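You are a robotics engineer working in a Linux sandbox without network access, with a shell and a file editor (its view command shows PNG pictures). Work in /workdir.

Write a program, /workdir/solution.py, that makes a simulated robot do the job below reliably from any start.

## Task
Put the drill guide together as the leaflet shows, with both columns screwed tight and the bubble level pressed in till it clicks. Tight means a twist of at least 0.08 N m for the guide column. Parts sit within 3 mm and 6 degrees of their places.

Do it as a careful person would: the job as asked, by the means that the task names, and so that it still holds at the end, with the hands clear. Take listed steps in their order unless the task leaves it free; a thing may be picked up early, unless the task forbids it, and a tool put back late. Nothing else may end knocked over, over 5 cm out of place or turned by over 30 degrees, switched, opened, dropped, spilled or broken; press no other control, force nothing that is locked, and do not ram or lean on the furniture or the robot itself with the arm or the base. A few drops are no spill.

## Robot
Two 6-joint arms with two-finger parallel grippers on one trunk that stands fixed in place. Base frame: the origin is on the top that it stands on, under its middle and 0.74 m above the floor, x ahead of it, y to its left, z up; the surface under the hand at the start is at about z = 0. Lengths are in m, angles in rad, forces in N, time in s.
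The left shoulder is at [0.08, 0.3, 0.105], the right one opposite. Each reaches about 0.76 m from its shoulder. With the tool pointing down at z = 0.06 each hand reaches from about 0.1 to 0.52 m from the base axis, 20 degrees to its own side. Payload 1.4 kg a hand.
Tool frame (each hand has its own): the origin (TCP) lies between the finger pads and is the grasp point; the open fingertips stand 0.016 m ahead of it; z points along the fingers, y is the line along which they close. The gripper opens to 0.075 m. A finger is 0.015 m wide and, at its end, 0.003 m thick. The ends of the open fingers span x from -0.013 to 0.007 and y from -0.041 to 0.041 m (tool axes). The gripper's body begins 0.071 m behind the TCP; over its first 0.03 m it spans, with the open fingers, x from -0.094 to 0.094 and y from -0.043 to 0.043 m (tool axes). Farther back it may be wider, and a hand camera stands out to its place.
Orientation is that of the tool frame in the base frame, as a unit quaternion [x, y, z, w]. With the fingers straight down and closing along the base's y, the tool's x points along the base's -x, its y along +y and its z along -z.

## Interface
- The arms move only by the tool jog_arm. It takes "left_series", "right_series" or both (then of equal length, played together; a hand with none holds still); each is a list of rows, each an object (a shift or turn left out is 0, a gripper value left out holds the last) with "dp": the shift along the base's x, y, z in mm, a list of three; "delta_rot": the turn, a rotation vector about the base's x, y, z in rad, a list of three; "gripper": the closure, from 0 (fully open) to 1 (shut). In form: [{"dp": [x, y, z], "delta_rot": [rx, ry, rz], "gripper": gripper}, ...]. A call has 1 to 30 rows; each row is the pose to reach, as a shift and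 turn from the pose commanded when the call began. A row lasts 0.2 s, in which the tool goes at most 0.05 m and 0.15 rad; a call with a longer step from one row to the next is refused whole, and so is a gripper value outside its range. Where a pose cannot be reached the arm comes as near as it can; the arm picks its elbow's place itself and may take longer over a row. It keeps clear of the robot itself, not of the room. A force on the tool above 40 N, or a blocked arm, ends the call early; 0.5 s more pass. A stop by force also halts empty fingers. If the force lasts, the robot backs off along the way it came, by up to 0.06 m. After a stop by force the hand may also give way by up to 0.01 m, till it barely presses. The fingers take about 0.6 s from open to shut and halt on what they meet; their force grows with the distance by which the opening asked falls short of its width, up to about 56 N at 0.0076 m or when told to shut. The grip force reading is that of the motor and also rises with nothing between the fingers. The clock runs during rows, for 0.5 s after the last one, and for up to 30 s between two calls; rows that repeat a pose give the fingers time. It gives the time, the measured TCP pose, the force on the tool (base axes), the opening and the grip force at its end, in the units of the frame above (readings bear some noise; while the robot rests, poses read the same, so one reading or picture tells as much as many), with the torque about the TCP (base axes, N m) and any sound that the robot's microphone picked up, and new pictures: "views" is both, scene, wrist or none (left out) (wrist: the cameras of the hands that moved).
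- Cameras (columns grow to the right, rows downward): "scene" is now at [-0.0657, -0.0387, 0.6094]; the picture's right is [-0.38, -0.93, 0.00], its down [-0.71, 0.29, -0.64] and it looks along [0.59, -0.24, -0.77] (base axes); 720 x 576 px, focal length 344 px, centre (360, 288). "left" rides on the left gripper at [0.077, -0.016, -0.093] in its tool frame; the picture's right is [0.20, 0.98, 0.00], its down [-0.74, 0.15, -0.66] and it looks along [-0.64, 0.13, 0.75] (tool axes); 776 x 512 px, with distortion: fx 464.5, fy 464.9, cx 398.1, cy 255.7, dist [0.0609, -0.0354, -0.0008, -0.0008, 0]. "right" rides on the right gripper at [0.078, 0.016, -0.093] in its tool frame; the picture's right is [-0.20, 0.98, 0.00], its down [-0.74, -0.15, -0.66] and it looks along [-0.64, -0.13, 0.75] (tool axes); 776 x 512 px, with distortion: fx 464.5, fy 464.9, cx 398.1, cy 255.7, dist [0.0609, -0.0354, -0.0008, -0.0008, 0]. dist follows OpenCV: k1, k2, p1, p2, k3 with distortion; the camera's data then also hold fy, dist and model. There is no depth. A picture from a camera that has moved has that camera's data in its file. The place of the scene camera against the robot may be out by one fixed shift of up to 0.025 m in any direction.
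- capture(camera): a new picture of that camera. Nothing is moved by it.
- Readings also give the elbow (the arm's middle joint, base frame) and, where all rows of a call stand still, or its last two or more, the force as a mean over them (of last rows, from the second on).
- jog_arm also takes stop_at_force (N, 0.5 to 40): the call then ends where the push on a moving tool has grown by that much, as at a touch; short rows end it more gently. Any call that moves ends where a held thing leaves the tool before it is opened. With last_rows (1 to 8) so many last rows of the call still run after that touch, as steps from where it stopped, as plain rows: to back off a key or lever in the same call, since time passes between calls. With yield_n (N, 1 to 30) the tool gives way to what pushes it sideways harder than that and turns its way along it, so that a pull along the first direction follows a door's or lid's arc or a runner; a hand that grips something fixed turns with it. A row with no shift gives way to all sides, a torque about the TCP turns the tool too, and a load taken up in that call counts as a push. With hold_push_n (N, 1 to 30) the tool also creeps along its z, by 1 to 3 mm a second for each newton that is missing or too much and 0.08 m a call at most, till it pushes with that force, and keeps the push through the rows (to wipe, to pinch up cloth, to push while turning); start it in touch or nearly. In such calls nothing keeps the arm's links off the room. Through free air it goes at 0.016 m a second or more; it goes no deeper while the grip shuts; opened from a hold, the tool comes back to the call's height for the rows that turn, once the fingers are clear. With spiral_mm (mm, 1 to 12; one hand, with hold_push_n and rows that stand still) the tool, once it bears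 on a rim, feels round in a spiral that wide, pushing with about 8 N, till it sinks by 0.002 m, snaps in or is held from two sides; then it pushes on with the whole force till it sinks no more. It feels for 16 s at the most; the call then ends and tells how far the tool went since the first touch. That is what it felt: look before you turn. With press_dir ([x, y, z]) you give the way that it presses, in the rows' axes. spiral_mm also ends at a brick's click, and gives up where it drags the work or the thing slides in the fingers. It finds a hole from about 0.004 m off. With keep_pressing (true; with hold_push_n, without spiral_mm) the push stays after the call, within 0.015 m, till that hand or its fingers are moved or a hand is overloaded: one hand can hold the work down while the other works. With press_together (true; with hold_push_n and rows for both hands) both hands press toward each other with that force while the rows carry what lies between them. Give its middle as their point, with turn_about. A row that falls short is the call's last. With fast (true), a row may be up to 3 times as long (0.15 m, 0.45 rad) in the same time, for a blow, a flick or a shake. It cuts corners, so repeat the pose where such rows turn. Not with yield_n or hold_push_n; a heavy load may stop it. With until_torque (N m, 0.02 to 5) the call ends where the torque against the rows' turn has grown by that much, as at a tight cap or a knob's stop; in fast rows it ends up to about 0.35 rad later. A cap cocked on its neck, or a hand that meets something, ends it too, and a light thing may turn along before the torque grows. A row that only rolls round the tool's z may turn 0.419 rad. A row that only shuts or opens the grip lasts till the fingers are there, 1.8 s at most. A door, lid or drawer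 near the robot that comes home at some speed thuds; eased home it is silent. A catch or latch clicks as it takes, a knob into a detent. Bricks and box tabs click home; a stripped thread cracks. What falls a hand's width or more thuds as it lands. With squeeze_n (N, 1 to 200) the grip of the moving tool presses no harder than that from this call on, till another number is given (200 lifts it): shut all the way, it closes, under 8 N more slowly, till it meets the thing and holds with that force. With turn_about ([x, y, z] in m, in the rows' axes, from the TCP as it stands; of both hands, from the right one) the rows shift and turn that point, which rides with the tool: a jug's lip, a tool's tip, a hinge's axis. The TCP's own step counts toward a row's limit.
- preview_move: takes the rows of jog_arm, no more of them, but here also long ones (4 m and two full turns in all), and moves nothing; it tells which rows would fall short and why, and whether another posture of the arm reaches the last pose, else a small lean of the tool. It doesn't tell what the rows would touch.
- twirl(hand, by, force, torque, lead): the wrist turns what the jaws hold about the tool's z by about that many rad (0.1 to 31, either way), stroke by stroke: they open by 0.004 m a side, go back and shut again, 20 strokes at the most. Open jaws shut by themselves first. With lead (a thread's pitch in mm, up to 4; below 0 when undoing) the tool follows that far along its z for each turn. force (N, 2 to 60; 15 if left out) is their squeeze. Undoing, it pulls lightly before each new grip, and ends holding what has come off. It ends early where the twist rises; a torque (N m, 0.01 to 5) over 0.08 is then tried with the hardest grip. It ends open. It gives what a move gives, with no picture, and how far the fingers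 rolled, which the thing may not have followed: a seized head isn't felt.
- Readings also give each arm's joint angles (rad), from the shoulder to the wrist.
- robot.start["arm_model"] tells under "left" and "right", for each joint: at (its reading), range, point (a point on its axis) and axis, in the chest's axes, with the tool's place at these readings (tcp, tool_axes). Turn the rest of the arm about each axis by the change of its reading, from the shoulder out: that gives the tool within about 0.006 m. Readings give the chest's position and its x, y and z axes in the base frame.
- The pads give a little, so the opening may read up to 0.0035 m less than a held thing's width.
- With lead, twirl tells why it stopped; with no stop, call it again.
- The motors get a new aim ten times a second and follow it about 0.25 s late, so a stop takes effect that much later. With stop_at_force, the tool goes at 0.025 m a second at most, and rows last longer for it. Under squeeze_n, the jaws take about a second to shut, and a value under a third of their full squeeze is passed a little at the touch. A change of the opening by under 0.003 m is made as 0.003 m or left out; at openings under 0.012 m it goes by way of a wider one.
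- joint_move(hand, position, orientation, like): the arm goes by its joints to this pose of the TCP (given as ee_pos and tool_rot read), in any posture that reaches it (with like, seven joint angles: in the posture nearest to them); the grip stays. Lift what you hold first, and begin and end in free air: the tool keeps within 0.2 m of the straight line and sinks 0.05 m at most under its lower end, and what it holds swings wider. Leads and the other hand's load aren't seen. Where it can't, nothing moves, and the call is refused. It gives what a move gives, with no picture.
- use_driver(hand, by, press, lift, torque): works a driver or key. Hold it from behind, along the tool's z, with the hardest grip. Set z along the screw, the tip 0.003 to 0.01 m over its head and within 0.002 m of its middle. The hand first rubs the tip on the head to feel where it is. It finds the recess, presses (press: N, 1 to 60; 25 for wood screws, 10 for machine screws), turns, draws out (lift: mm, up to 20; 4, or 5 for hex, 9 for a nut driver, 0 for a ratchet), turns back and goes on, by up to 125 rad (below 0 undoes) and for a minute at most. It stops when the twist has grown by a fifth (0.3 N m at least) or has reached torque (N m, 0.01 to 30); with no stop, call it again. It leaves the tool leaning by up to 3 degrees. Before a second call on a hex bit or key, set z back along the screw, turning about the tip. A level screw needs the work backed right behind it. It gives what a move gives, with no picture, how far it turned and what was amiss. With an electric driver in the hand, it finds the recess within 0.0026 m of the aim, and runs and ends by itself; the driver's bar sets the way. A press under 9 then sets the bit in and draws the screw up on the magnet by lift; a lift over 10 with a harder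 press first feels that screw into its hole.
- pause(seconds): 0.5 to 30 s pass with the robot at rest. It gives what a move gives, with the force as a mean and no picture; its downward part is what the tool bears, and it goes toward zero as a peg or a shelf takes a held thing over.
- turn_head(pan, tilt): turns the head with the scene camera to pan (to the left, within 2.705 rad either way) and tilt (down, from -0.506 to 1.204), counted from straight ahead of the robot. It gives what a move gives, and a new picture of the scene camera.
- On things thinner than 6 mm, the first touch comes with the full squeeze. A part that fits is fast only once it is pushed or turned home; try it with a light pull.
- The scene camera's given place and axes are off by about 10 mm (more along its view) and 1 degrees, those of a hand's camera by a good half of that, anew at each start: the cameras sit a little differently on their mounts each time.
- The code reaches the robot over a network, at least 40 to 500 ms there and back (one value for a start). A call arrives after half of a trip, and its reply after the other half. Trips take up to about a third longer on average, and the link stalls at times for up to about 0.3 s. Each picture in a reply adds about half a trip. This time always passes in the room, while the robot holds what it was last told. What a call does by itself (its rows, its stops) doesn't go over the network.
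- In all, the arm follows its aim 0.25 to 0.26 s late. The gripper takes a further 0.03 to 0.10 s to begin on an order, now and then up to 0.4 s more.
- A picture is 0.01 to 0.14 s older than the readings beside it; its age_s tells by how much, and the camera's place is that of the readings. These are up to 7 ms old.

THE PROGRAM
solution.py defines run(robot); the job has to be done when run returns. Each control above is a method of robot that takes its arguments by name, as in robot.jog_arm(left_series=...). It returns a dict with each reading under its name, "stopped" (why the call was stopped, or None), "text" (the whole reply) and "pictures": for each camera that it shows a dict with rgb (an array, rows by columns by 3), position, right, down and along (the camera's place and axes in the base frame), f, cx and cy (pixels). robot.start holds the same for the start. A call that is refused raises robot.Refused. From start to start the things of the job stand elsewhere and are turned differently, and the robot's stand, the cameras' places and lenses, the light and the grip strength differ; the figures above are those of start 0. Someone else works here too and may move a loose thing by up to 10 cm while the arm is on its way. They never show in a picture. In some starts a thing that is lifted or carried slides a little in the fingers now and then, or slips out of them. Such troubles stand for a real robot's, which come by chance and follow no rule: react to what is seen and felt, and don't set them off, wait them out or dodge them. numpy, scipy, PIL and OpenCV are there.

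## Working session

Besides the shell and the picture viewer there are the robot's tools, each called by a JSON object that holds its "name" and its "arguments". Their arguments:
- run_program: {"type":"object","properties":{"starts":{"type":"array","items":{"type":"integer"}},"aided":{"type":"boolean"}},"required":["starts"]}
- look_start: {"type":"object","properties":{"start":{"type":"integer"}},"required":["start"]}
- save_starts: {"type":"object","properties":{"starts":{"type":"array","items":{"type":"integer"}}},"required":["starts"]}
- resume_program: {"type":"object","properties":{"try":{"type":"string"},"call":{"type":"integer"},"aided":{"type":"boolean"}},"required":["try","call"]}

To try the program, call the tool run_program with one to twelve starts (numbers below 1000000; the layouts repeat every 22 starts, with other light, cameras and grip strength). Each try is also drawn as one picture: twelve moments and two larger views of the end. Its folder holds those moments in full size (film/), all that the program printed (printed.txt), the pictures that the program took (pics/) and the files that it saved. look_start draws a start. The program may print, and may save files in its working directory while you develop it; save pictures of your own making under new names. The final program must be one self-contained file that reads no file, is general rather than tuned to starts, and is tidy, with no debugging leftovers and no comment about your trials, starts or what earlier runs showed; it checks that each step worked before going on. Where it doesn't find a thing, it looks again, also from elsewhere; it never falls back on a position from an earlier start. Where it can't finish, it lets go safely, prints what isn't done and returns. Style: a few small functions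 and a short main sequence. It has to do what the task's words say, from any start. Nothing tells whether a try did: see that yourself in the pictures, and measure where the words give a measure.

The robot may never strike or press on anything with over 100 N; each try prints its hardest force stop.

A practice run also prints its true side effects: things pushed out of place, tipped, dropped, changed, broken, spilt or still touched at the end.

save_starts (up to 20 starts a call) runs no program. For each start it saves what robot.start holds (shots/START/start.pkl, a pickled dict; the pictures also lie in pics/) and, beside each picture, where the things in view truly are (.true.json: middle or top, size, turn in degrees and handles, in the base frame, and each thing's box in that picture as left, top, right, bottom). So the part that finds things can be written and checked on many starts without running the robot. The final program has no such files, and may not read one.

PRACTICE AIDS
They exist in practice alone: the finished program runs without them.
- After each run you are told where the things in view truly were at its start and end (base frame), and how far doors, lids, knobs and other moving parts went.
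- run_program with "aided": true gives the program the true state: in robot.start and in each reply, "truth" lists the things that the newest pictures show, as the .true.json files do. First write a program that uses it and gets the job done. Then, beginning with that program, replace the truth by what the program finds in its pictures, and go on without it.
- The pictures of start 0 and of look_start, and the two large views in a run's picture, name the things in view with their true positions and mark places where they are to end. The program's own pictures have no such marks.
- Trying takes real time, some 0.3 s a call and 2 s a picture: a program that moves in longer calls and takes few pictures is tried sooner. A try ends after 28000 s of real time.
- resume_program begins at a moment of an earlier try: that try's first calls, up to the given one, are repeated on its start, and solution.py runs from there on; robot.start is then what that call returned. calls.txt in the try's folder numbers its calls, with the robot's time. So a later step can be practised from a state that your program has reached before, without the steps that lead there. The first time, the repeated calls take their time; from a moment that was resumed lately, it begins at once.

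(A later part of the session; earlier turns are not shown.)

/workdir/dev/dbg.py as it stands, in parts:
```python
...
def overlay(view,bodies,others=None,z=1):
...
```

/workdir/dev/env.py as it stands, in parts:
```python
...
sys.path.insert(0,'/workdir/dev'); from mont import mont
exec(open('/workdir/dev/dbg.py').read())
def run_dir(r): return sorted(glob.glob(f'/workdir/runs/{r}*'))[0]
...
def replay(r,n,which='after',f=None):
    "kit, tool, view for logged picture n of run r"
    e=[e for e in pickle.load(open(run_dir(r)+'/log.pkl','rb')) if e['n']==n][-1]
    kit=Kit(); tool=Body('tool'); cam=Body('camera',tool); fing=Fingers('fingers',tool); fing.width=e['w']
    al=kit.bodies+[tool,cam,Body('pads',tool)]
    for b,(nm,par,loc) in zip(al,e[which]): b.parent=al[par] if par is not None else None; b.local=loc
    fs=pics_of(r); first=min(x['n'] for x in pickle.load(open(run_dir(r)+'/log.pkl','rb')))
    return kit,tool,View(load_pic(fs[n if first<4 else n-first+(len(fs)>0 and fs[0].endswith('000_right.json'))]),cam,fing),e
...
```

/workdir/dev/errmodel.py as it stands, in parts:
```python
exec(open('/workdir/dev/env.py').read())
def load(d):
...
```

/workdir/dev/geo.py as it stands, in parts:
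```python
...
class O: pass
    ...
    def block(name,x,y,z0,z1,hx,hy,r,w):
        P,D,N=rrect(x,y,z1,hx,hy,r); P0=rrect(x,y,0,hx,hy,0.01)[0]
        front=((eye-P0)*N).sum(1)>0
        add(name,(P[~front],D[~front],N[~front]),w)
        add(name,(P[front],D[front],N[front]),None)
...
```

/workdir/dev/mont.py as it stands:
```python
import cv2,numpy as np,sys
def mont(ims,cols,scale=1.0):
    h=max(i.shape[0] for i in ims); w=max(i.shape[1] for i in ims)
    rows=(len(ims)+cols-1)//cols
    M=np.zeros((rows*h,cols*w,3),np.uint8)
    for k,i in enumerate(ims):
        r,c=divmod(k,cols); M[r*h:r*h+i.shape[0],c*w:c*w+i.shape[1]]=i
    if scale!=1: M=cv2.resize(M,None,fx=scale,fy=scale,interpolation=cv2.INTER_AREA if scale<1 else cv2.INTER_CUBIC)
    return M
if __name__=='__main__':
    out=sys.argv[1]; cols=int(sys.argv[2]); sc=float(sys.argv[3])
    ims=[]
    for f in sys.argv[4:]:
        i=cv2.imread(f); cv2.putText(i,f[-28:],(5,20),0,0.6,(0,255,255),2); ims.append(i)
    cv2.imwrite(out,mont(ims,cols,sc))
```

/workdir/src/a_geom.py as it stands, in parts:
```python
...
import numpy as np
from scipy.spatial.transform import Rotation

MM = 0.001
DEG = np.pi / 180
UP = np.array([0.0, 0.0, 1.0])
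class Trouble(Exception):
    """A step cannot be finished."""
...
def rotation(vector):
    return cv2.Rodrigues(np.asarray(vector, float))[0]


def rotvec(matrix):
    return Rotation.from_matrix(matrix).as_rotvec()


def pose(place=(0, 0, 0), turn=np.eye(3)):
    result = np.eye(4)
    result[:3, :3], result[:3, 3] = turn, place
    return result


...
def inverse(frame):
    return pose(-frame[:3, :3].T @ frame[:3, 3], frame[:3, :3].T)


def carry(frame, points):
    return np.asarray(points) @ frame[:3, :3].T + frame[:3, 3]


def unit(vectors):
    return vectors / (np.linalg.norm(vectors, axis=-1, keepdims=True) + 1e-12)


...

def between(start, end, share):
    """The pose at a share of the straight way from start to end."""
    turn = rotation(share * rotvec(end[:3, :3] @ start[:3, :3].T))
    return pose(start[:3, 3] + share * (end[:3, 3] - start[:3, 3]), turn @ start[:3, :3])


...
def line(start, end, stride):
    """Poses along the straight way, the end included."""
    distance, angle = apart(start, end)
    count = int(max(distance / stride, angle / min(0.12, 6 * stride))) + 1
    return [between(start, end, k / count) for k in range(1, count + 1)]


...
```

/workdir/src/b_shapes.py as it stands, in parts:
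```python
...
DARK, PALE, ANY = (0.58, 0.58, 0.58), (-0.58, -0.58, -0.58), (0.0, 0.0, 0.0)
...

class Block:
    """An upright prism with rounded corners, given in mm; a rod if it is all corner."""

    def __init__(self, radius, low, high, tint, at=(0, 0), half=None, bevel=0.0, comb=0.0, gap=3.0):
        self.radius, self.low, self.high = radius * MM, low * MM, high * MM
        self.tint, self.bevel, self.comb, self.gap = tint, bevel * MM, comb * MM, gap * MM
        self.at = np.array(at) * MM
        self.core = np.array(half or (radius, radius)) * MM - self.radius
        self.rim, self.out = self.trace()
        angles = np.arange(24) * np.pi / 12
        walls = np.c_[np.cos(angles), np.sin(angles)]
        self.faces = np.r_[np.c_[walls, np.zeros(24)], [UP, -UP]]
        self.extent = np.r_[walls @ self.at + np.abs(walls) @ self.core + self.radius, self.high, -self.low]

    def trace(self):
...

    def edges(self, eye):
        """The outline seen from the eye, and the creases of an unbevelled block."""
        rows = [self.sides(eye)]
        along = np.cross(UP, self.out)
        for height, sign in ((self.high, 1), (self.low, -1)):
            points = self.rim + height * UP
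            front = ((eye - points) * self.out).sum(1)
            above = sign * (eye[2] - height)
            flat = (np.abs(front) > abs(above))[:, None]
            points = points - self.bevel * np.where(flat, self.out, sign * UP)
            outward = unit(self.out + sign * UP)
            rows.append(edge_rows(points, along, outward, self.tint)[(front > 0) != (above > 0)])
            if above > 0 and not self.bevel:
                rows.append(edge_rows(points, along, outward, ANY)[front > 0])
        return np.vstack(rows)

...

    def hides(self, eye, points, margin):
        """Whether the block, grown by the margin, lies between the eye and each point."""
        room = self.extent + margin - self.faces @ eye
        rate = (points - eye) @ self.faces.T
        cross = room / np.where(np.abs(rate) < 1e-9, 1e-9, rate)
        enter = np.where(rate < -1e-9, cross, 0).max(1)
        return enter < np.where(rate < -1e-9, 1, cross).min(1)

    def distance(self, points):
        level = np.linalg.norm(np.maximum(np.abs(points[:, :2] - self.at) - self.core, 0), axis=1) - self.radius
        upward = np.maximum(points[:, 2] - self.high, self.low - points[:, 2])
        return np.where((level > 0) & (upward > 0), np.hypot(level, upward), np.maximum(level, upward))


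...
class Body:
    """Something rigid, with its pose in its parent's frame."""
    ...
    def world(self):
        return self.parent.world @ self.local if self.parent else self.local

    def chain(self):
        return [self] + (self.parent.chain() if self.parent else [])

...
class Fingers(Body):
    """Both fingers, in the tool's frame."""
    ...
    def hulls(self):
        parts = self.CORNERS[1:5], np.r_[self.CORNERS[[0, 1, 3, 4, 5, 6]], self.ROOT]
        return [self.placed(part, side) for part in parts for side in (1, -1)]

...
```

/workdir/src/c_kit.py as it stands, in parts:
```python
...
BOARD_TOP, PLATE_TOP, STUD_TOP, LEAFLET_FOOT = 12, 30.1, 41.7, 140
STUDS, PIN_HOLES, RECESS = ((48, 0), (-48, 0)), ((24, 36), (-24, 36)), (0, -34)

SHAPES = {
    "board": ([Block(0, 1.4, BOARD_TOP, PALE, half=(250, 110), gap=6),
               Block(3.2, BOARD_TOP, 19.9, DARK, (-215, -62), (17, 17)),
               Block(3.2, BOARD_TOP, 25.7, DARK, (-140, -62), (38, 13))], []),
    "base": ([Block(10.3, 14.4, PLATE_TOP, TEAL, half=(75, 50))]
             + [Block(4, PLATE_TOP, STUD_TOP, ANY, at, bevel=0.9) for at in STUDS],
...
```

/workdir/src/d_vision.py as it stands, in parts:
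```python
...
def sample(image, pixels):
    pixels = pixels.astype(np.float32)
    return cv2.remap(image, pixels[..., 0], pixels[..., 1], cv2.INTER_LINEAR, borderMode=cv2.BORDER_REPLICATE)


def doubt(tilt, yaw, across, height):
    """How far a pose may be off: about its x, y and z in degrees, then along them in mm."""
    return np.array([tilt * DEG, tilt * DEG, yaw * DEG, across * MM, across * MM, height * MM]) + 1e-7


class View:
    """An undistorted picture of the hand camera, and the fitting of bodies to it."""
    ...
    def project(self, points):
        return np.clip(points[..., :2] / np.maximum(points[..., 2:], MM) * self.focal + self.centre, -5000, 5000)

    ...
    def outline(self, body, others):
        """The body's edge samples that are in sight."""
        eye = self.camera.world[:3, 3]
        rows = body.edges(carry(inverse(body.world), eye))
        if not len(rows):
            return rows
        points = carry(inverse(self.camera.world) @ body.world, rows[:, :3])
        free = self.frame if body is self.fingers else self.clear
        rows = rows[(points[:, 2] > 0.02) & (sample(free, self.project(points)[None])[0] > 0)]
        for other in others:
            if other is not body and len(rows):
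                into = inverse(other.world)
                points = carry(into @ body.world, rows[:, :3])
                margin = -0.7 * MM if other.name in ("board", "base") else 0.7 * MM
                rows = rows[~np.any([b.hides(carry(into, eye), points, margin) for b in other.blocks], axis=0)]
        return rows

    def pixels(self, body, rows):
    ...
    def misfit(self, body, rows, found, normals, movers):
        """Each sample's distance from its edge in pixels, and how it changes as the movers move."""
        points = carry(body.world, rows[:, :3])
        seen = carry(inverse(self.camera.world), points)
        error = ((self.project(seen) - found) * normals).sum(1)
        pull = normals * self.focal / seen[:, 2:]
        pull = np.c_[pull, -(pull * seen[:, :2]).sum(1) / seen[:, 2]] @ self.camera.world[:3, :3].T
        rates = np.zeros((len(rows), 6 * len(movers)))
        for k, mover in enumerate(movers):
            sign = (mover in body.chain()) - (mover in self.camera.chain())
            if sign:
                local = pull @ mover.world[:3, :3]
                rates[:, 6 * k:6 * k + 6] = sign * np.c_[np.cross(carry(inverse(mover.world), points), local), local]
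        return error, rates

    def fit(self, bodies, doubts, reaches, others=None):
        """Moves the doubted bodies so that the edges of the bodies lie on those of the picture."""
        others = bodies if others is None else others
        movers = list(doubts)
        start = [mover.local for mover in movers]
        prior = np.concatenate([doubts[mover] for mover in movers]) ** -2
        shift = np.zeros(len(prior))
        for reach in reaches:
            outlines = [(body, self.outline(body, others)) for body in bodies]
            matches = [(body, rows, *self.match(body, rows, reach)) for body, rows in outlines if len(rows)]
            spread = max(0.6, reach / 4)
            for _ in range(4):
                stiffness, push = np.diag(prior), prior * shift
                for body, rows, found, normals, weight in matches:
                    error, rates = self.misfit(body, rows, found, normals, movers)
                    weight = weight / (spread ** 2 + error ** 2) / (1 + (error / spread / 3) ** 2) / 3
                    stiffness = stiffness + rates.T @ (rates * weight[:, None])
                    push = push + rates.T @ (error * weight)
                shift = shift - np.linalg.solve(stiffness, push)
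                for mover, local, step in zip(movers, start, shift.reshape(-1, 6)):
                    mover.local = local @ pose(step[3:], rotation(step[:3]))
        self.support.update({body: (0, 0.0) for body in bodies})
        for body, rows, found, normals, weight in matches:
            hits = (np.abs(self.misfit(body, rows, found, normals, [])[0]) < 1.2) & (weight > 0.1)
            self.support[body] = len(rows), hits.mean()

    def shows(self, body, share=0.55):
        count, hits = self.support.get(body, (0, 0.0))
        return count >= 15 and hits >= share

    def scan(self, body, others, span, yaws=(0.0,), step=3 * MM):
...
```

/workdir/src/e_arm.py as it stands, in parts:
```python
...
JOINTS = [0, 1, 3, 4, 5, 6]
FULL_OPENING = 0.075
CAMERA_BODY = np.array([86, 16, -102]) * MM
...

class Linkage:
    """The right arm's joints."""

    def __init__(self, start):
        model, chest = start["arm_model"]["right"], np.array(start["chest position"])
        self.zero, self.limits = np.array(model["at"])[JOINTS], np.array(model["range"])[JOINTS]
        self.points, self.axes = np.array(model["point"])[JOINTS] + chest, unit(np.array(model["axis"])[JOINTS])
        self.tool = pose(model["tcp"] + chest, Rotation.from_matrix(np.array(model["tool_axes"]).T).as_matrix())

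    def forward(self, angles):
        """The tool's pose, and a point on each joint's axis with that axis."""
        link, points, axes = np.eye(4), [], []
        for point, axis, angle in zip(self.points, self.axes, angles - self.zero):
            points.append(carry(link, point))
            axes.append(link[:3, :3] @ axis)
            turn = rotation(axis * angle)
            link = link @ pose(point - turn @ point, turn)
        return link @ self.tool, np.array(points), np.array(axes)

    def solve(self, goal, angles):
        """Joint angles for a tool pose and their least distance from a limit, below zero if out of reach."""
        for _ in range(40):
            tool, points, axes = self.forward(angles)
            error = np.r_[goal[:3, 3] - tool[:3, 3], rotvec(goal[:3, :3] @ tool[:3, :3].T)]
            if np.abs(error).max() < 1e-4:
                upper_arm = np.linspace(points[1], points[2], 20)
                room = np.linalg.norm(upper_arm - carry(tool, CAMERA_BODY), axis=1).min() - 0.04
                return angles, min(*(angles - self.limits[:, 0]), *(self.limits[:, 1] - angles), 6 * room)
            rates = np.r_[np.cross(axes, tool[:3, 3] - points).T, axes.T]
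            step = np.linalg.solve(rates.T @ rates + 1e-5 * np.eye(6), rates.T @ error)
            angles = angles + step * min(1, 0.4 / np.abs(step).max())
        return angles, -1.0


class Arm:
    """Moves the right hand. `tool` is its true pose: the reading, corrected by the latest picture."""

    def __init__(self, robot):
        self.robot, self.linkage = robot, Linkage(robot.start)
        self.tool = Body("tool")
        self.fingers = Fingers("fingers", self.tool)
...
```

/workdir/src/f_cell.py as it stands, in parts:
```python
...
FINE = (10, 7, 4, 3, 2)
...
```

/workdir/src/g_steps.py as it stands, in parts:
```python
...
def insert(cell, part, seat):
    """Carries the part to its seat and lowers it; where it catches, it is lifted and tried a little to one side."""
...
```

```bash
cd /workdir && n=$(grep -n "== pick column" runs/021_start2/trace.txt | tail -1 | cut -d: -f1); sed -n "$((n+5)),$((n+32))p" runs/021_start2/trace.txt | cut -c1-210
```

```text
   grasp az 70 lean 22 cpu 1.0
  [331] t505 n2 dp[0 0 0] dr[0. 0. 0.] g0.55  -> [ 440.5 -164.9  145.3] F[0.4 0.3 0.5] M[ 0.    0.01 -0.02] w34.4 gf0.0
   route [array([ 153., -144.,  141.]), array([ 162., -120.,  119.])] cpu 0.2
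  [332] t508 n13 dp[-284.8   23.3   -4.6] dr[-1.7  0.3  2.9]  -> [ 155.5 -141.4  142.2] F[1.6 0.6 0.9] M[0.   0.02 0.01] w34.4 gf0.2
  [333] t509 n3 dp[  9.7  23.3 -23.6] dr[ -4.7   1.4 -11.2]  -> [ 164.5 -118.1  117.7] F[ 1.1 -0.4  0.8] M[-0.06  0.03 -0.01] w34.4 gf0.0
  pic109 pick tcp[ 166.5 -115.8  118.4] off[2.  2.3 0.7] sk[-1.1 -2.9  0.1] boar76/0.76 base96/0.86 bush35/1.00 pin54/1.00 pin54/1.00 colu178/0.88 spri104/0.82 spri72/0.94
  [335] t511 n3 dp[  2.7  14.8 -10.3] dr[-0.5  1.1  0.3]  -> [ 167.2 -103.8  106.5] F[ 0.  -1.4 -0.6] M[ 0.01 -0.01  0.03] w34.4 gf0.1
  pic110 pick tcp[ 169.7 -101.5  107.4] off[2.5 2.3 0.9] sk[-1.  -2.8  0.3] boar68/0.74 base81/0.85 pin35/0.97 pin54/0.96 colu163/0.91 spri60/0.80 spri66/0.91
  [337] t513 n3 dp[ 6.3 18.7 -9.3] dr[-0.1  0.2  0. ]  -> [173.5 -85.   97.7] F[-1.  -2.2 -1.3] M[ 0.03 -0.02  0.03] w34.4 gf0.0
  pic111 pick tcp[176.4 -82.7  98.5] off[2.9 2.3 0.8] sk[-1.  -2.8  0.1] boar60/0.97 base66/0.79 pin43/1.00 colu149/0.95 spri11/0.36 spri43/0.79
  [339] t516 n4 dp[0 0 0] dr[0. 0. 0.] g1.00 squeeze_n=35 -> [173.6 -84.6  97.5] F[-0.2 -0.7 -0.9] M[ 0.01  0.01 -0.01] w15.6 gf35.7
  pic112 pick tcp[176.4 -82.2  98.4] off[2.8 2.4 0.9] sk[-1.1 -2.9  0.2] boar60/0.95 base66/0.80 pin42/0.98 colu73/0.88 spri41/0.83
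      column [-225.6   35.6   -0. ] r[ 0.1  0.2 -0.1] e column [180. -77.  87.] y0.0 t0 | e column [ 452. -112.  117.] y-21.0 t0
  [341] t518 n4 dp[ 0.  0. 25.] dr[0. 0. 0.]  -> [173.2 -86.1 122.2] F[ 0.5  0.4 -0.7] M[0.04 0.01 0.04] w14.0 gf35.2
  pic113 pick tcp[175.2 -83.3 122.6] off[2.  2.8 0.4] sk[-1.  -2.8  0.5] boar57/0.96 base71/0.80 pin54/0.98 colu72/0.14 spri27/0.52 spri26/0.81
     held [-226.7   33.8   24.2] r[-0.1  0.3 -0. ] e column [174. -90. 100.] y-7.0 t8 | e column [ 452. -112.  117.] y-21.0 t0
     REFIT column [ 2.8 -0.1 -0.8] r[-0.3 -0.3  0.1] [71.    0.32] [70.    0.53]
     watch [-227.6   30.9   23.9] r[-0.1  0.4 -0. ] d [ 2.9 -0.2 -0.8] r[-0.1  0.   0. ] 70 0.53 SLID
== insert column Seat(at=(-48, 0), mouth=41.7, rest=36, home=30.1)
      yaw 0.98 10.0
   route [array([142., -53., 154.]), array([ 354., -116.,  158.])] cpu 0.1
  [343] t520 n4 dp[-33.5  30.   30.9] dr[ 0.3 -0.1  5.7]  -> [138.4 -56.9 152.3] F[-0.5 -0.8 -4. ] M[0.02 0.07 0.01] w14.0 gf34.4
  [344] t523 n10 dp[214.  -61.9   5.7] dr[ 0.6 -0.5  3.5]  -> [ 354.2 -118.9  158.8] F[-2.1 -1.7 -3.1] M[ 0.01 -0.02 -0.01] w13.8 gf34.5
  pic114 insert tcp[ 354.7 -120.1  159.9] off[ 0.5 -1.2  1.1] sk[-2.  -1.8  0.5] boar43/0.95 base67/0.99 bush59/0.97 pin54/0.89 pin24/0.83 colu178/0.89 colu69/0.58 stan62/1.00
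     held [-48.8  -5.1  61.1] r[-0.7  1.2  9.3] e column [ 355. -125.  137.] y2.0 t7 | e column [ 452. -112.  117.] y-21.0 t0
     REFIT column [ 8.3  0.1 -3.4] r[-0.3 -6.   0.1] [69.    0.55] [76.    0.83]
     watch [-49.7  -6.3  61.5] r[5.4 0.1 9.2] d [ 8.4  0.  -3.4] r[-0.5 -6.1  0.2] 76 0.83 SLID
  [346] t525 n4 dp[  1.   14.4 -17.1] dr[-5.3 -0.5  0.5]  -> [ 355.1 -103.1  142.9] F[2.6 0.4 3.9] M[-0.02  0.22  0.01] w13.8 gf34.7
```

```bash
cd /workdir && grep -A2 -E "pic(209|21[0-2]|21[89]|22[0-9]|230) " runs/021_start19/trace.txt | grep -E "pic|held|watch|==" | cut -c1-220 | head -50; python dev/mont.py /tmp/m.png 2 0.9 runs/021_start19/v211.jpg runs/021_start19/v223.jpg runs/021_start2/v112.jpg runs/021_start2/v113.jpg
```

```text
  pic209 pick tcp[610.5 -72.9 129.4] off[-0.6 -2.   0.9] sk[ 0.3  2.3 -5.6] stan39/0.87 spin86/0.80
  pic210 pick tcp[607.2 -76.6 189.1] off[-0.6 -2.   0.9] sk[ 0.3  2.3 -5.6] spin98/0.83
     held [197.1  32.9  63.3] r[ 0.4  0.5 -0.1]  spindle [603. -69. 138.] y6.0 t1
     watch [197.6  33.8  63.3] r[ 0.9  0.3 -0.1] d [-0.   0.   0.1] r[-0.  -0.5  0.1] 98 0.85 
  pic211 insert tcp[ 402.1 -198.6  199.7] off[ 5.6 -3.6 -4.1] sk[-2.1  2.2 -4.9] pin12/0.25 pin13/0.23 colu26/0.77 colu70/0.63 spri17/0.24 spri12/0.17 carr170/0.39 stan68/0.22 spin98/0.81
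     held [   7.3 -113.4   73.9] r[-1.8  0.1 35.6]  spindle [ 390. -200.  150.] y43.0 t2
  pic212 insert tcp[407.4 -89.  269.6] off[ 5.  -3.2 -3.9] sk[-2.1  2.3 -4.9] colu10/0.20 spin98/0.82
     held [  0.3  -1.3 143.8] r[-0.5  0.  33.9]  spindle [398. -87. 221.] y40.0 t1
     watch [  0.5  -1.3 143.8] r[-0.5 -0.  33.9] d [-0.  -0.1  0.1] r[-0.  -0.5  0. ] 98 0.84 
  pic218 insert tcp[407.3 -89.7 254.1] off[ 4.9 -2.8 -2.7] sk[-1.9  2.3 -4.9] colu28/0.32 spin98/0.87
     held [ -0.6  -1.2 128.3] r[ 0.   0.4 34. ]  spindle [397. -87. 204.] y40.0 t0
  pic219 insert tcp[407.2 -87.3 247.2] off[ 4.3 -2.5 -2.1] sk[-1.9  2.4 -4.8] colu33/0.24 colu11/0.18 spin98/0.81
     held [  0.5   2.  121.4] r[ 0.2 -0.5 34. ]  spindle [399. -86. 197.] y40.0 t1
  pic220 insert tcp[408.5 -89.2 241. ] off[ 4.3 -3.2 -1.4] sk[-1.9  2.3 -4.8] colu40/0.20 colu21/0.38 spin98/0.55
     held [  2.   -0.4 115.1] r[-0.1 -0.5 34.4]  spindle [400. -87. 190.] y41.0 t2
  pic221 insert tcp[408.6 -88.7 221.1] off[ 4.5 -3.  -0.5] sk[-2.   2.3 -4.9] colu60/0.28 colu40/0.47 spin98/0.52
     held [ 2.  -0.2 95.2] r[-0.2 -0.4 33.9]  spindle [401. -88. 169.] y41.0 t2
  pic222 insert tcp[408.7 -89.2 200.6] off[ 4.8 -4.  -0.3] sk[-2.7  2.  -4.8] colu71/0.20 colu61/0.49 carr59/0.37 spin97/0.55
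     held [ 2.4 -2.3 74.8] r[-1.  -0.2 34.1]  spindle [401. -88. 148.] y41.0 t2
  pic223 insert tcp[407.8 -86.  190.4] off[ 4.  -3.7  0.1] sk[-2.2  1.9 -5.4] colu69/0.10 colu67/0.45 carr91/0.48 spin83/0.25
     held [ 2.4  6.9 64.7] r[ 1.8 -1.7 33.4]  spindle [401. -87. 139.] y56.0 t2
  pic224 insert tcp[408. -89. 203.] off[ 4.3 -4.4 -0.3] sk[-2.2  1.9 -5.4] colu71/0.27 colu58/0.57 carr41/0.44 spin96/0.24
     held [ 2.3  1.7 77.3] r[ 0.8 -1.1 33.5]  spindle [400. -90. 151.] y57.0 t3
     watch [ 3.4 -5.3 77.5] r[-2.4 -0.6 33.5] d [ 0.4 -0.3 -0.7] r[ 0.3  2.6 -0.4] 97 0.88 
  pic225 insert tcp[407.6 -86.9 193. ] off[ 2.7 -2.3 -1.1] sk[-2.9  1.8 -5.5] colu69/0.13 colu65/0.52 carr87/0.49 spin89/0.87
     held [ 1.  -1.7 67.4] r[-1.5 -0.  33.7]  spindle [400. -88. 142.] y57.0 t2
  pic226 insert tcp[407.3 -87.5 192. ] off[ 2.2 -1.9 -1.4] sk[-2.9  1.9 -5.6] colu69/0.14 colu66/0.48 carr88/0.57 spin89/0.89
     held [ 0.7 -1.3 66.3] r[-1.  -0.2 33.7]  spindle [400. -88. 141.] y57.0 t1
  pic227 insert tcp[406.5 -88.2 192.1] off[ 1.  -2.1 -1.5] sk[-3.1  1.9 -5.5] colu69/0.14 colu66/0.62 carr89/0.52 spin89/0.85
     held [-1.1 -0.9 66.4] r[-0.3  0.  33.9]  spindle [401. -89. 141.] y57.0 t0
  pic228 insert tcp[405.9 -86.9 191.9] off[-0.1 -0.1 -2.2] sk[-2.7  1.7 -5.9] colu69/0.30 colu65/0.37 carr88/0.59 spin89/0.89
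     held [-2.   1.4 66.2] r[ 0.1 -0.1 33.5]  spindle [401. -89. 141.] y58.0 t1
  pic229 insert tcp[404.5 -87.6 192.5] off[-1.9 -1.  -1.8] sk[-3.   1.8 -5.5] colu69/0.38 colu66/0.85 carr85/0.69 spin89/0.89
     held [-4.4 -0.3 66.8] r[-0.1  0.5 34.8]  spindle [401. -89. 141.] y59.0 t1
  pic230 insert tcp[405.  -86.2 191.6] off[-2.2  0.9 -3.4] sk[-2.4  2.1 -4.9] colu69/0.91 colu65/0.85 carr87/0.77 spin87/0.90
     held [-5.3  3.1 66. ] r[ 0.9  0.8 35.1]  spindle [401. -89. 142.] y58.0 t1
```

View /tmp/m.png

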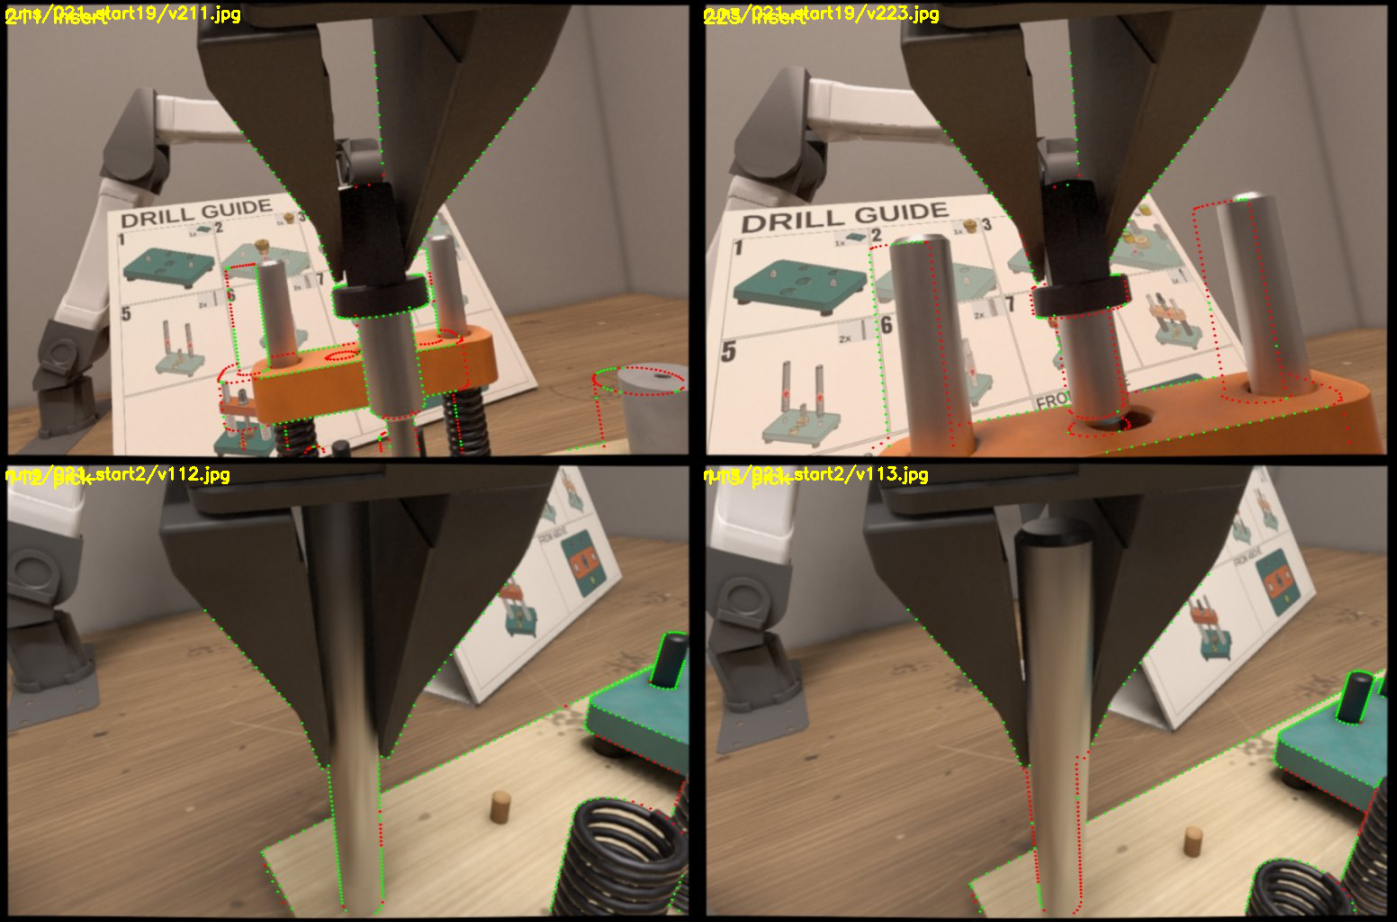

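```bash
cd /workdir && cp -r src /tmp/src_old && cp -r src dev/src_021 && python - <<'EOF'
import re
def sub(f,a,b,n=1):
    s=open(f).read(); assert s.count(a)>=1,(f,a); open(f,'w').write(s.replace(a,b) if n==0 else s.replace(a,b,n))
# geometry
sub('src/a_geom.py','from scipy.spatial.transform import Rotation','from scipy.spatial import ConvexHull\nfrom scipy.spatial.transform import Rotation')
sub('src/a_geom.py','''def between(start, end, share):
    """The pose at a share of the straight way from start to end."""
    turn = rotation(share * rotvec(end[:3, :3] @ start[:3, :3].T))
    return pose(start[:3, 3] + share * (end[:3, 3] - start[:3, 3]), turn @ start[:3, :3])
''','''def change(start, end):
    """The shift and the turn that lead from one pose to another."""
    return np.r_[end[:3, 3] - start[:3, 3], rotvec(end[:3, :3] @ start[:3, :3].T)]


def changed(frame, step):
    return pose(frame[:3, 3] + step[:3], rotation(step[3:]) @ frame[:3, :3])


def between(start, end, share):
    return changed(start, share * change(start, end))
''')
# shapes
sub('src/b_shapes.py','''class Block:
    """An upright''','''class Solid:
    """A convex shape, given by the normals of its faces and its extent along them."""

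    def __init__(self, faces, extent):
        self.faces, self.extent = faces, extent

    def hides(self, eye, points, margin):
        """Whether the shape, grown by the margin, lies between the eye and each point."""
        room = self.extent + margin - self.faces @ eye
        rate = (points - eye) @ self.faces.T
        cross = room / np.where(np.abs(rate) < 1e-9, 1e-9, rate)
        enter = np.where(rate < -1e-9, cross, 0).max(1)
        return enter < np.where(rate < -1e-9, 1, cross).min(1)


class Block(Solid):
    """An upright''')
sub('src/b_shapes.py','''        self.faces = np.r_[np.c_[walls, np.zeros(24)], [UP, -UP]]
        self.extent = np.r_[walls @ self.at + np.abs(walls) @ self.core + self.radius, self.high, -self.low]
''','''        super().__init__(np.r_[np.c_[walls, np.zeros(24)], [UP, -UP]],
                         np.r_[walls @ self.at + np.abs(walls) @ self.core + self.radius, self.high, -self.low])
''')
sub('src/b_shapes.py','''    def hides(self, eye, points, margin):
        """Whether the block, grown by the margin, lies between the eye and each point."""
        room = self.extent + margin - self.faces @ eye
        rate = (points - eye) @ self.faces.T
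        cross = room / np.where(np.abs(rate) < 1e-9, 1e-9, rate)
        enter = np.where(rate < -1e-9, cross, 0).max(1)
        return enter < np.where(rate < -1e-9, 1, cross).min(1)

''','')
sub('src/b_shapes.py','''    def distance(self, points):
        points = carry(inverse(self.world), points)
''','''    def hides(self, eye, points, margin):
        into = inverse(self.world)
        return np.any([block.hides(carry(into, eye), carry(into, points), margin) for block in self.blocks], axis=0)

    def distance(self, points):
        points = carry(inverse(self.world), points)
''')
sub('src/b_shapes.py','''    def edges(self, eye):
        rows = []
        for side in (1, -1):
            corners = self.placed''','''    def adjust(self, width):
        self.width = width
        planes = [ConvexHull(hull).equations for hull in self.hulls()]
        self.blocks = [Solid(rows[:, :3], -rows[:, 3]) for rows in planes]

    def edges(self, eye):
        rows = []
        for side in (1, -1):
            corners = self.placed''')
sub('src/c_kit.py','''Block(3.2, BOARD_TOP, 25.7, DARK, (-140, -62), (38, 13))], []),''','''Block(3.2, BOARD_TOP, 25.7, DARK, (-140, -62), (38, 13))]
              + [Block(radius, BOARD_TOP, 26, DARK, at) for radius, at in PEGS], []),''')
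sub('src/c_kit.py','''RECESS = ((48, 0), (-48, 0)), ((24, 36), (-24, 36)), (0, -34)
''','''RECESS = ((48, 0), (-48, 0)), ((24, 36), (-24, 36)), (0, -34)
PEGS = (7.5, (-123, 2)), (7.5, (-188, 2)), (3.5, (-150, 65)), (3.5, (-225, 65))
''')
# vision
sub('src/d_vision.py','''    """How far a pose may be off: about its x, y and z in degrees, then along them in mm."""
    return np.array([tilt * DEG, tilt * DEG, yaw * DEG, across * MM, across * MM, height * MM]) + 1e-7
''','''    """How far a pose may be off in its parent's axes, given in degrees and mm."""
    return np.array([across * MM, across * MM, height * MM, tilt * DEG, tilt * DEG, yaw * DEG]) + 1e-7
''')
sub('src/d_vision.py','''        points = carry(inverse(self.camera.world) @ body.world, rows[:, :3])
        free = self.frame if body is self.fingers else self.clear
        rows = rows[(points[:, 2] > 0.02) & (sample(free, self.project(points)[None])[0] > 0)]
        for other in others:
            if other is not body and len(rows):
                into = inverse(other.world)
                points = carry(into @ body.world, rows[:, :3])
                margin = -0.7 * MM if other.name in ("board", "base") else 0.7 * MM
                rows = rows[~np.any([b.hides(carry(into, eye), points, margin) for b in other.blocks], axis=0)]
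        return rows
''','''        points = carry(inverse(self.camera.world) @ body.world, rows[:, :3])
        between_fingers = self.fingers.parent in body.chain() and body.name in ("fingers", "column")
        free = sample(self.frame if between_fingers else self.clear, self.project(points)[None])[0]
        rows = rows[(points[:, 2] > 0.02) & (free > 0)]
        for other in others + [self.fingers] * between_fingers:
            if other is not body and len(rows):
                margin = -0.7 * MM if other.name in ("board", "base") else 0.7 * MM
                rows = rows[~other.hides(eye, carry(body.world, rows[:, :3]), margin)]
        return rows
''')
sub('src/d_vision.py','''                local = pull @ mover.world[:3, :3]
                rates[:, 6 * k:6 * k + 6] = sign * np.c_[np.cross(carry(inverse(mover.world), points), local), local]
''','''                axes = mover.world[:3, :3] @ mover.local[:3, :3].T
                rates[:, 6 * k:6 * k + 6] = sign * np.c_[pull @ axes, np.cross(points - mover.world[:3, 3], pull) @ axes]
''')
sub('src/d_vision.py','mover.local = local @ pose(step[3:], rotation(step[:3]))','mover.local = changed(local, step)')
sub('src/d_vision.py','''    def shows(self, body, share=0.55):
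        count, hits = self.support.get(body, (0, 0.0))
        return count >= 15 and hits >= share
''','''    def share(self, *bodies):
        """The share of the bodies' samples that lie on edges of the picture, less if there are few."""
        counts, hits = np.array([self.support.get(body, (0, 0.0)) for body in bodies]).T
        return counts @ hits / max(counts.sum(), 20)
''')
# arm
s=open('src/e_arm.py').read()
i=s.index('class Linkage:')
s=s[:i]+'''class Linkage:
    """The right arm's joints, and how the true pose of the tool differs from the read one."""

    def __init__(self, start):
        model, chest = start["arm_model"]["right"], np.array(start["chest position"])
        self.zero, self.limits = np.array(model["at"])[JOINTS], np.array(model["range"])[JOINTS]
        self.points, self.axes = np.array(model["point"])[JOINTS] + chest, unit(np.array(model["axis"])[JOINTS])
        self.tool = pose(model["tcp"] + chest, Rotation.from_matrix(np.array(model["tool_axes"]).T).as_matrix())
        self.offsets, self.rest, self.learnt_at = np.zeros(6), np.zeros(6), np.zeros(6)
        self.weight, self.evidence = np.diag(np.r_[[3 * DEG] * 6, 0.03, 0.03, 0.01] ** -2), np.zeros(9)

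    def forward(self, angles):
        """The tool's pose, a point on each joint's axis, and how the tool shifts and turns with each joint."""
        link, points, axes = np.eye(4), [], []
        for point, axis, angle in zip(self.points, self.axes, angles - self.zero):
            points.append(carry(link, point))
            axes.append(link[:3, :3] @ axis)
            turn = rotation(axis * angle)
            link = link @ pose(point - turn @ point, turn)
        tool = link @ self.tool
        return tool, points, np.c_[np.cross(axes, tool[:3, 3] - points), axes].T

    def error(self, angles):
        return self.forward(angles)[2] @ self.offsets + self.rest

    def learn(self, angles, error, sure):
        """Takes in a seen error; a sure one also tells of the offset in each joint and in the map."""
        rates = self.forward(angles)[2]
        if sure:
            effects = np.c_[rates, np.eye(6, 3)]
            news = min(1, np.abs(angles - self.learnt_at).max() / 0.3 + 0.05)
            weighted = news * effects.T / doubt(0.6, 0.6, 2, 2) ** 2
            self.weight, self.evidence = self.weight + weighted @ effects, self.evidence + weighted @ error
            self.offsets, self.learnt_at = np.linalg.solve(self.weight, self.evidence)[:6], angles
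        self.rest = error - rates @ self.offsets

    def solve(self, goal, angles):
        """Joint angles for a true pose and their least distance from a limit, below zero if out of reach."""
        for _ in range(40):
            tool, points, rates = self.forward(angles)
            miss = change(changed(tool, rates @ self.offsets + self.rest), goal)
            if np.abs(miss).max() < 1e-4:
                upper_arm = np.linspace(points[1], points[2], 20)
                room = np.linalg.norm(upper_arm - carry(tool, CAMERA_BODY), axis=1).min() - 0.04
                return angles, min(*(angles - self.limits[:, 0]), *(self.limits[:, 1] - angles), 6 * room)
            step = np.linalg.solve(rates.T @ rates + 1e-5 * np.eye(6), rates.T @ miss)
            angles = angles + step * min(1, 0.4 / np.abs(step).max())
        return angles, -1.0


class Arm:
    """Moves the right hand. `tool` is its true pose: the reading, corrected by what the pictures showed."""

    def __init__(self, robot):
        self.robot, self.linkage, self.clicks = robot, Linkage(robot.start), 0
        self.tool = Body("tool")
        self.fingers = Fingers("fingers", self.tool)
        self.take(robot.start)
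        picture = robot.start["pictures"]["right"]
        axes = Rotation.from_matrix(np.array([picture["right"], picture["down"], picture["along"]]).T)
        self.camera = Body("camera", self.tool, inverse(self.read) @ pose(picture["position"], axes.as_matrix()))

    def take(self, reply):
        self.reply = reply
        self.read = pose(reply["right_ee_pos"], Rotation.from_quat(reply["right_tool_rot"]).as_matrix())
        self.angles = np.array(reply["right_joint angles"])[JOINTS]
        self.clicks += "snap" in reply.get("text", "")
        self.fingers.adjust(reply["right_width"])
        self.tool.local = changed(self.read, self.linkage.error(self.angles))

    def learn(self, sure):
        self.linkage.learn(self.angles, change(self.read, self.tool.local), sure)

    def picture(self):
        return View(self.robot.capture(camera="right")["pictures"]["right"], self.camera, self.fingers)

    def jog(self, rows, **options):
        self.take(self.robot.jog_arm(right_series=rows, **options))
        return not self.reply["stopped"]

    def follow(self, goals):
        """How the true poses will read, and how near the joints come to a limit: below zero if out of reach."""
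        angles, least, readings = self.angles, np.inf, []
        for goal in goals:
            angles, margin = self.linkage.solve(goal, angles)
            readings.append(changed(goal, -self.linkage.error(angles)))
            least = min(least, margin)
            if least < 0:
                break
        return readings, least

    def leeway(self, goals):
        return self.follow(goals)[1]

    @staticmethod
    def rows(start, readings):
        steps = [change(start, reading) for reading in readings]
        return [{"dp": list(step[:3] / MM), "delta_rot": list(step[3:])} for step in steps]

    def clears_body(self, goals):
        """Whether the robot would take these true poses without meeting itself."""
        rows = self.rows(self.read, self.follow(goals)[0])
        return "robot's body" not in self.robot.preview_move(right_series=rows)["text"]

    def move(self, *goals, stride=0.025, **options):
        """Takes the tool through true poses; tells whether nothing stopped it."""
        poses = [self.tool.world]
        for goal in goals:
            poses += line(poses[-1], goal, stride)
        readings, leeway = self.follow(poses[1:])
        if leeway < 0:
            raise Trouble("a pose is out of reach")
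        readings.insert(0, self.read)
        for first in range(0, len(readings) - 1, 29):
            rows = self.rows(readings[first], readings[first + 1:first + 30])
            if not self.jog(rows + rows[-1:], **options):
                return False
        return True

    def shift(self, vector, **options):
        return self.move(pose(vector) @ self.tool.world, **options)

    def open(self, width):
        self.jog([{"gripper": float(np.clip(1 - width / FULL_OPENING, 0, 1))}] * 2)

    def grip(self, force):
        self.jog([{"gripper": 1.0}] * 4, squeeze_n=force)


'''
open('src/e_arm.py','w').write(s)
sub('dev/env.py',"fing.width=e['w']","fing.adjust(e['w'])")
sub('dev/dbg.py',"""off{np.round(arm.offset*1000,1)} sk{np.round(rotvec(arm.skew)/DEG,1)} \"""","""off{np.round(change(arm.read,arm.tool.world)[:3]*1000,1)} fix{np.round(change([x for x in before if x[0]=='tool'][0][2],arm.tool.world)[:3]*1000,1)} \"""")
EOF
cat > /tmp/t1.py <<'EOF'
exec(open('/workdir/dev/env.py').read())
# the slid column: multi-start along gravity
def trial(r,n,n0):
    kit,tool,v,e=replay(r,n); col=[b for b in kit.bodies if b.parent and b.parent.name=='pads'][0]; pads=col.parent
    k0,_,_,_=replay(r,n0); p0=[b for b in k0.bodies if b.parent and b.parent.name=='pads'][0].parent.local
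    g=pose(p0[:3,3]*(1,0,1)) if 0 else p0
    down=-tool.world[2,:3]; out=[]
    for d in (0,6,12,18,24,32,40,50):
        pads.local=g; col0=col.local; col.local=col0@pose((0,0,-d*MM))
        v.fit([col],{pads:np.array([4*MM,.25*MM,4*MM,.5*DEG,6*DEG,.5*DEG])},(24,16)+FINE,kit.bodies)
        out.append(f"{d}:{v.support[col][0]}/{v.support[col][1]:.2f} z{col.world[2,3]/MM+75:.0f} t{np.arccos(col.world[2,2])/DEG:.0f}")
        if d==12: im=overlay(v,[col],kit.bodies)
        col.local=col0
    print(r,n,*out,[ (np.array(x['centre'])*1000,x['tilt']) for x in e['truth'] if 'column' in x['name']])
    return im
ims=[trial('021_start2',113,113),trial('021_start2',114,113)]
for r in ('021_start0','021_start12','019_start9'):
    L=pickle.load(open(run_dir(r)+'/log.pkl','rb')); ns=[e['n'] for e in L if any(x[0]=='column' and x[1]==len(e['after'])-1 for x in e['after'])]
    ims.append(trial(r,ns[0],ns[0])); trial(r,ns[1],ns[0])
cv2.imwrite('/tmp/m.png',mont([i[:,200:560] for i in ims],5,0.9))
EOF
python /tmp/t1.py
```

```text
021_start2 113 0:98/0.94 z110 t8 6:100/0.91 z105 t8 12:106/0.90 z97 t8 18:105/0.90 z95 t8 24:105/0.90 z95 t8 32:106/0.85 z80 t8 40:107/0.86 z70 t8 50:106/0.86 z61 t8 [(array([174., -90., 100.]), 8), (array([ 452., -112.,  117.]), 0)]
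021_start2 114 0:96/0.85 z148 t7 6:96/0.85 z142 t7 12:101/0.87 z138 t7 18:101/0.86 z132 t7 24:100/0.86 z132 t6 32:103/0.80 z116 t7 40:103/0.82 z108 t7 50:103/0.81 z98 t7 [(array([ 355., -125.,  137.]), 7), (array([ 452., -112.,  117.]), 0)]
021_start0 79 0:67/0.93 z111 t0 6:67/0.91 z105 t0 12:67/0.90 z99 t0 18:75/0.85 z92 t0 24:75/0.83 z88 t0 32:75/0.84 z79 t0 40:76/0.84 z69 t0 50:76/0.82 z60 t0 [(array([193., -58.,  87.]), 0), (array([267., -64., 111.]), 1)]
021_start0 80 0:67/0.94 z151 t1 6:67/0.93 z144 t1 12:67/0.94 z138 t1 18:74/0.89 z133 t1 24:75/0.91 z126 t1 32:75/0.89 z118 t1 40:74/0.86 z110 t1 50:77/0.87 z101 t1 [(array([193., -58.,  87.]), 0), (array([ 461., -108.,  148.]), 1)]
021_start12 82 0:78/0.92 z110 t0 6:80/0.91 z109 t1 12:82/0.91 z108 t2 18:101/0.70 z95 t1 24:108/0.61 z88 t0 32:96/0.68 z77 t1 40:96/0.64 z70 t1 50:98/0.66 z57 t0 [(array([181., -75.,  87.]), 0), (array([255., -79., 110.]), 1)]
021_start12 83 0:78/0.87 z149 t0 6:80/0.88 z147 t1 12:89/0.74 z138 t2 18:103/0.72 z132 t2 24:105/0.70 z127 t4 32:113/0.65 z121 t7 40:105/0.66 z109 t1 50:106/0.64 z98 t1 [(array([181., -75.,  87.]), 0), (array([ 455., -115.,  149.]), 1)]
019_start9 85 0:79/0.91 z110 t1 6:80/0.94 z109 t1 12:84/0.77 z99 t1 18:89/0.73 z92 t1 24:90/0.77 z83 t1 32:90/0.74 z78 t1 40:90/0.76 z70 t1 50:92/0.73 z57 t1 [(array([181., -69.,  87.]), 0), (array([255., -72., 110.]), 1)]
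019_start9 86 0:78/0.88 z152 t2 6:79/0.89 z151 t1 12:81/0.88 z139 t2 18:88/0.82 z133 t2 24:89/0.81 z124 t2 32:89/0.83 z119 t2 40:89/0.83 z114 t2 50:90/0.80 z98 t2 [(array([181., -69.,  87.]), 0), (array([ 448., -115.,  150.]), 2)]
```

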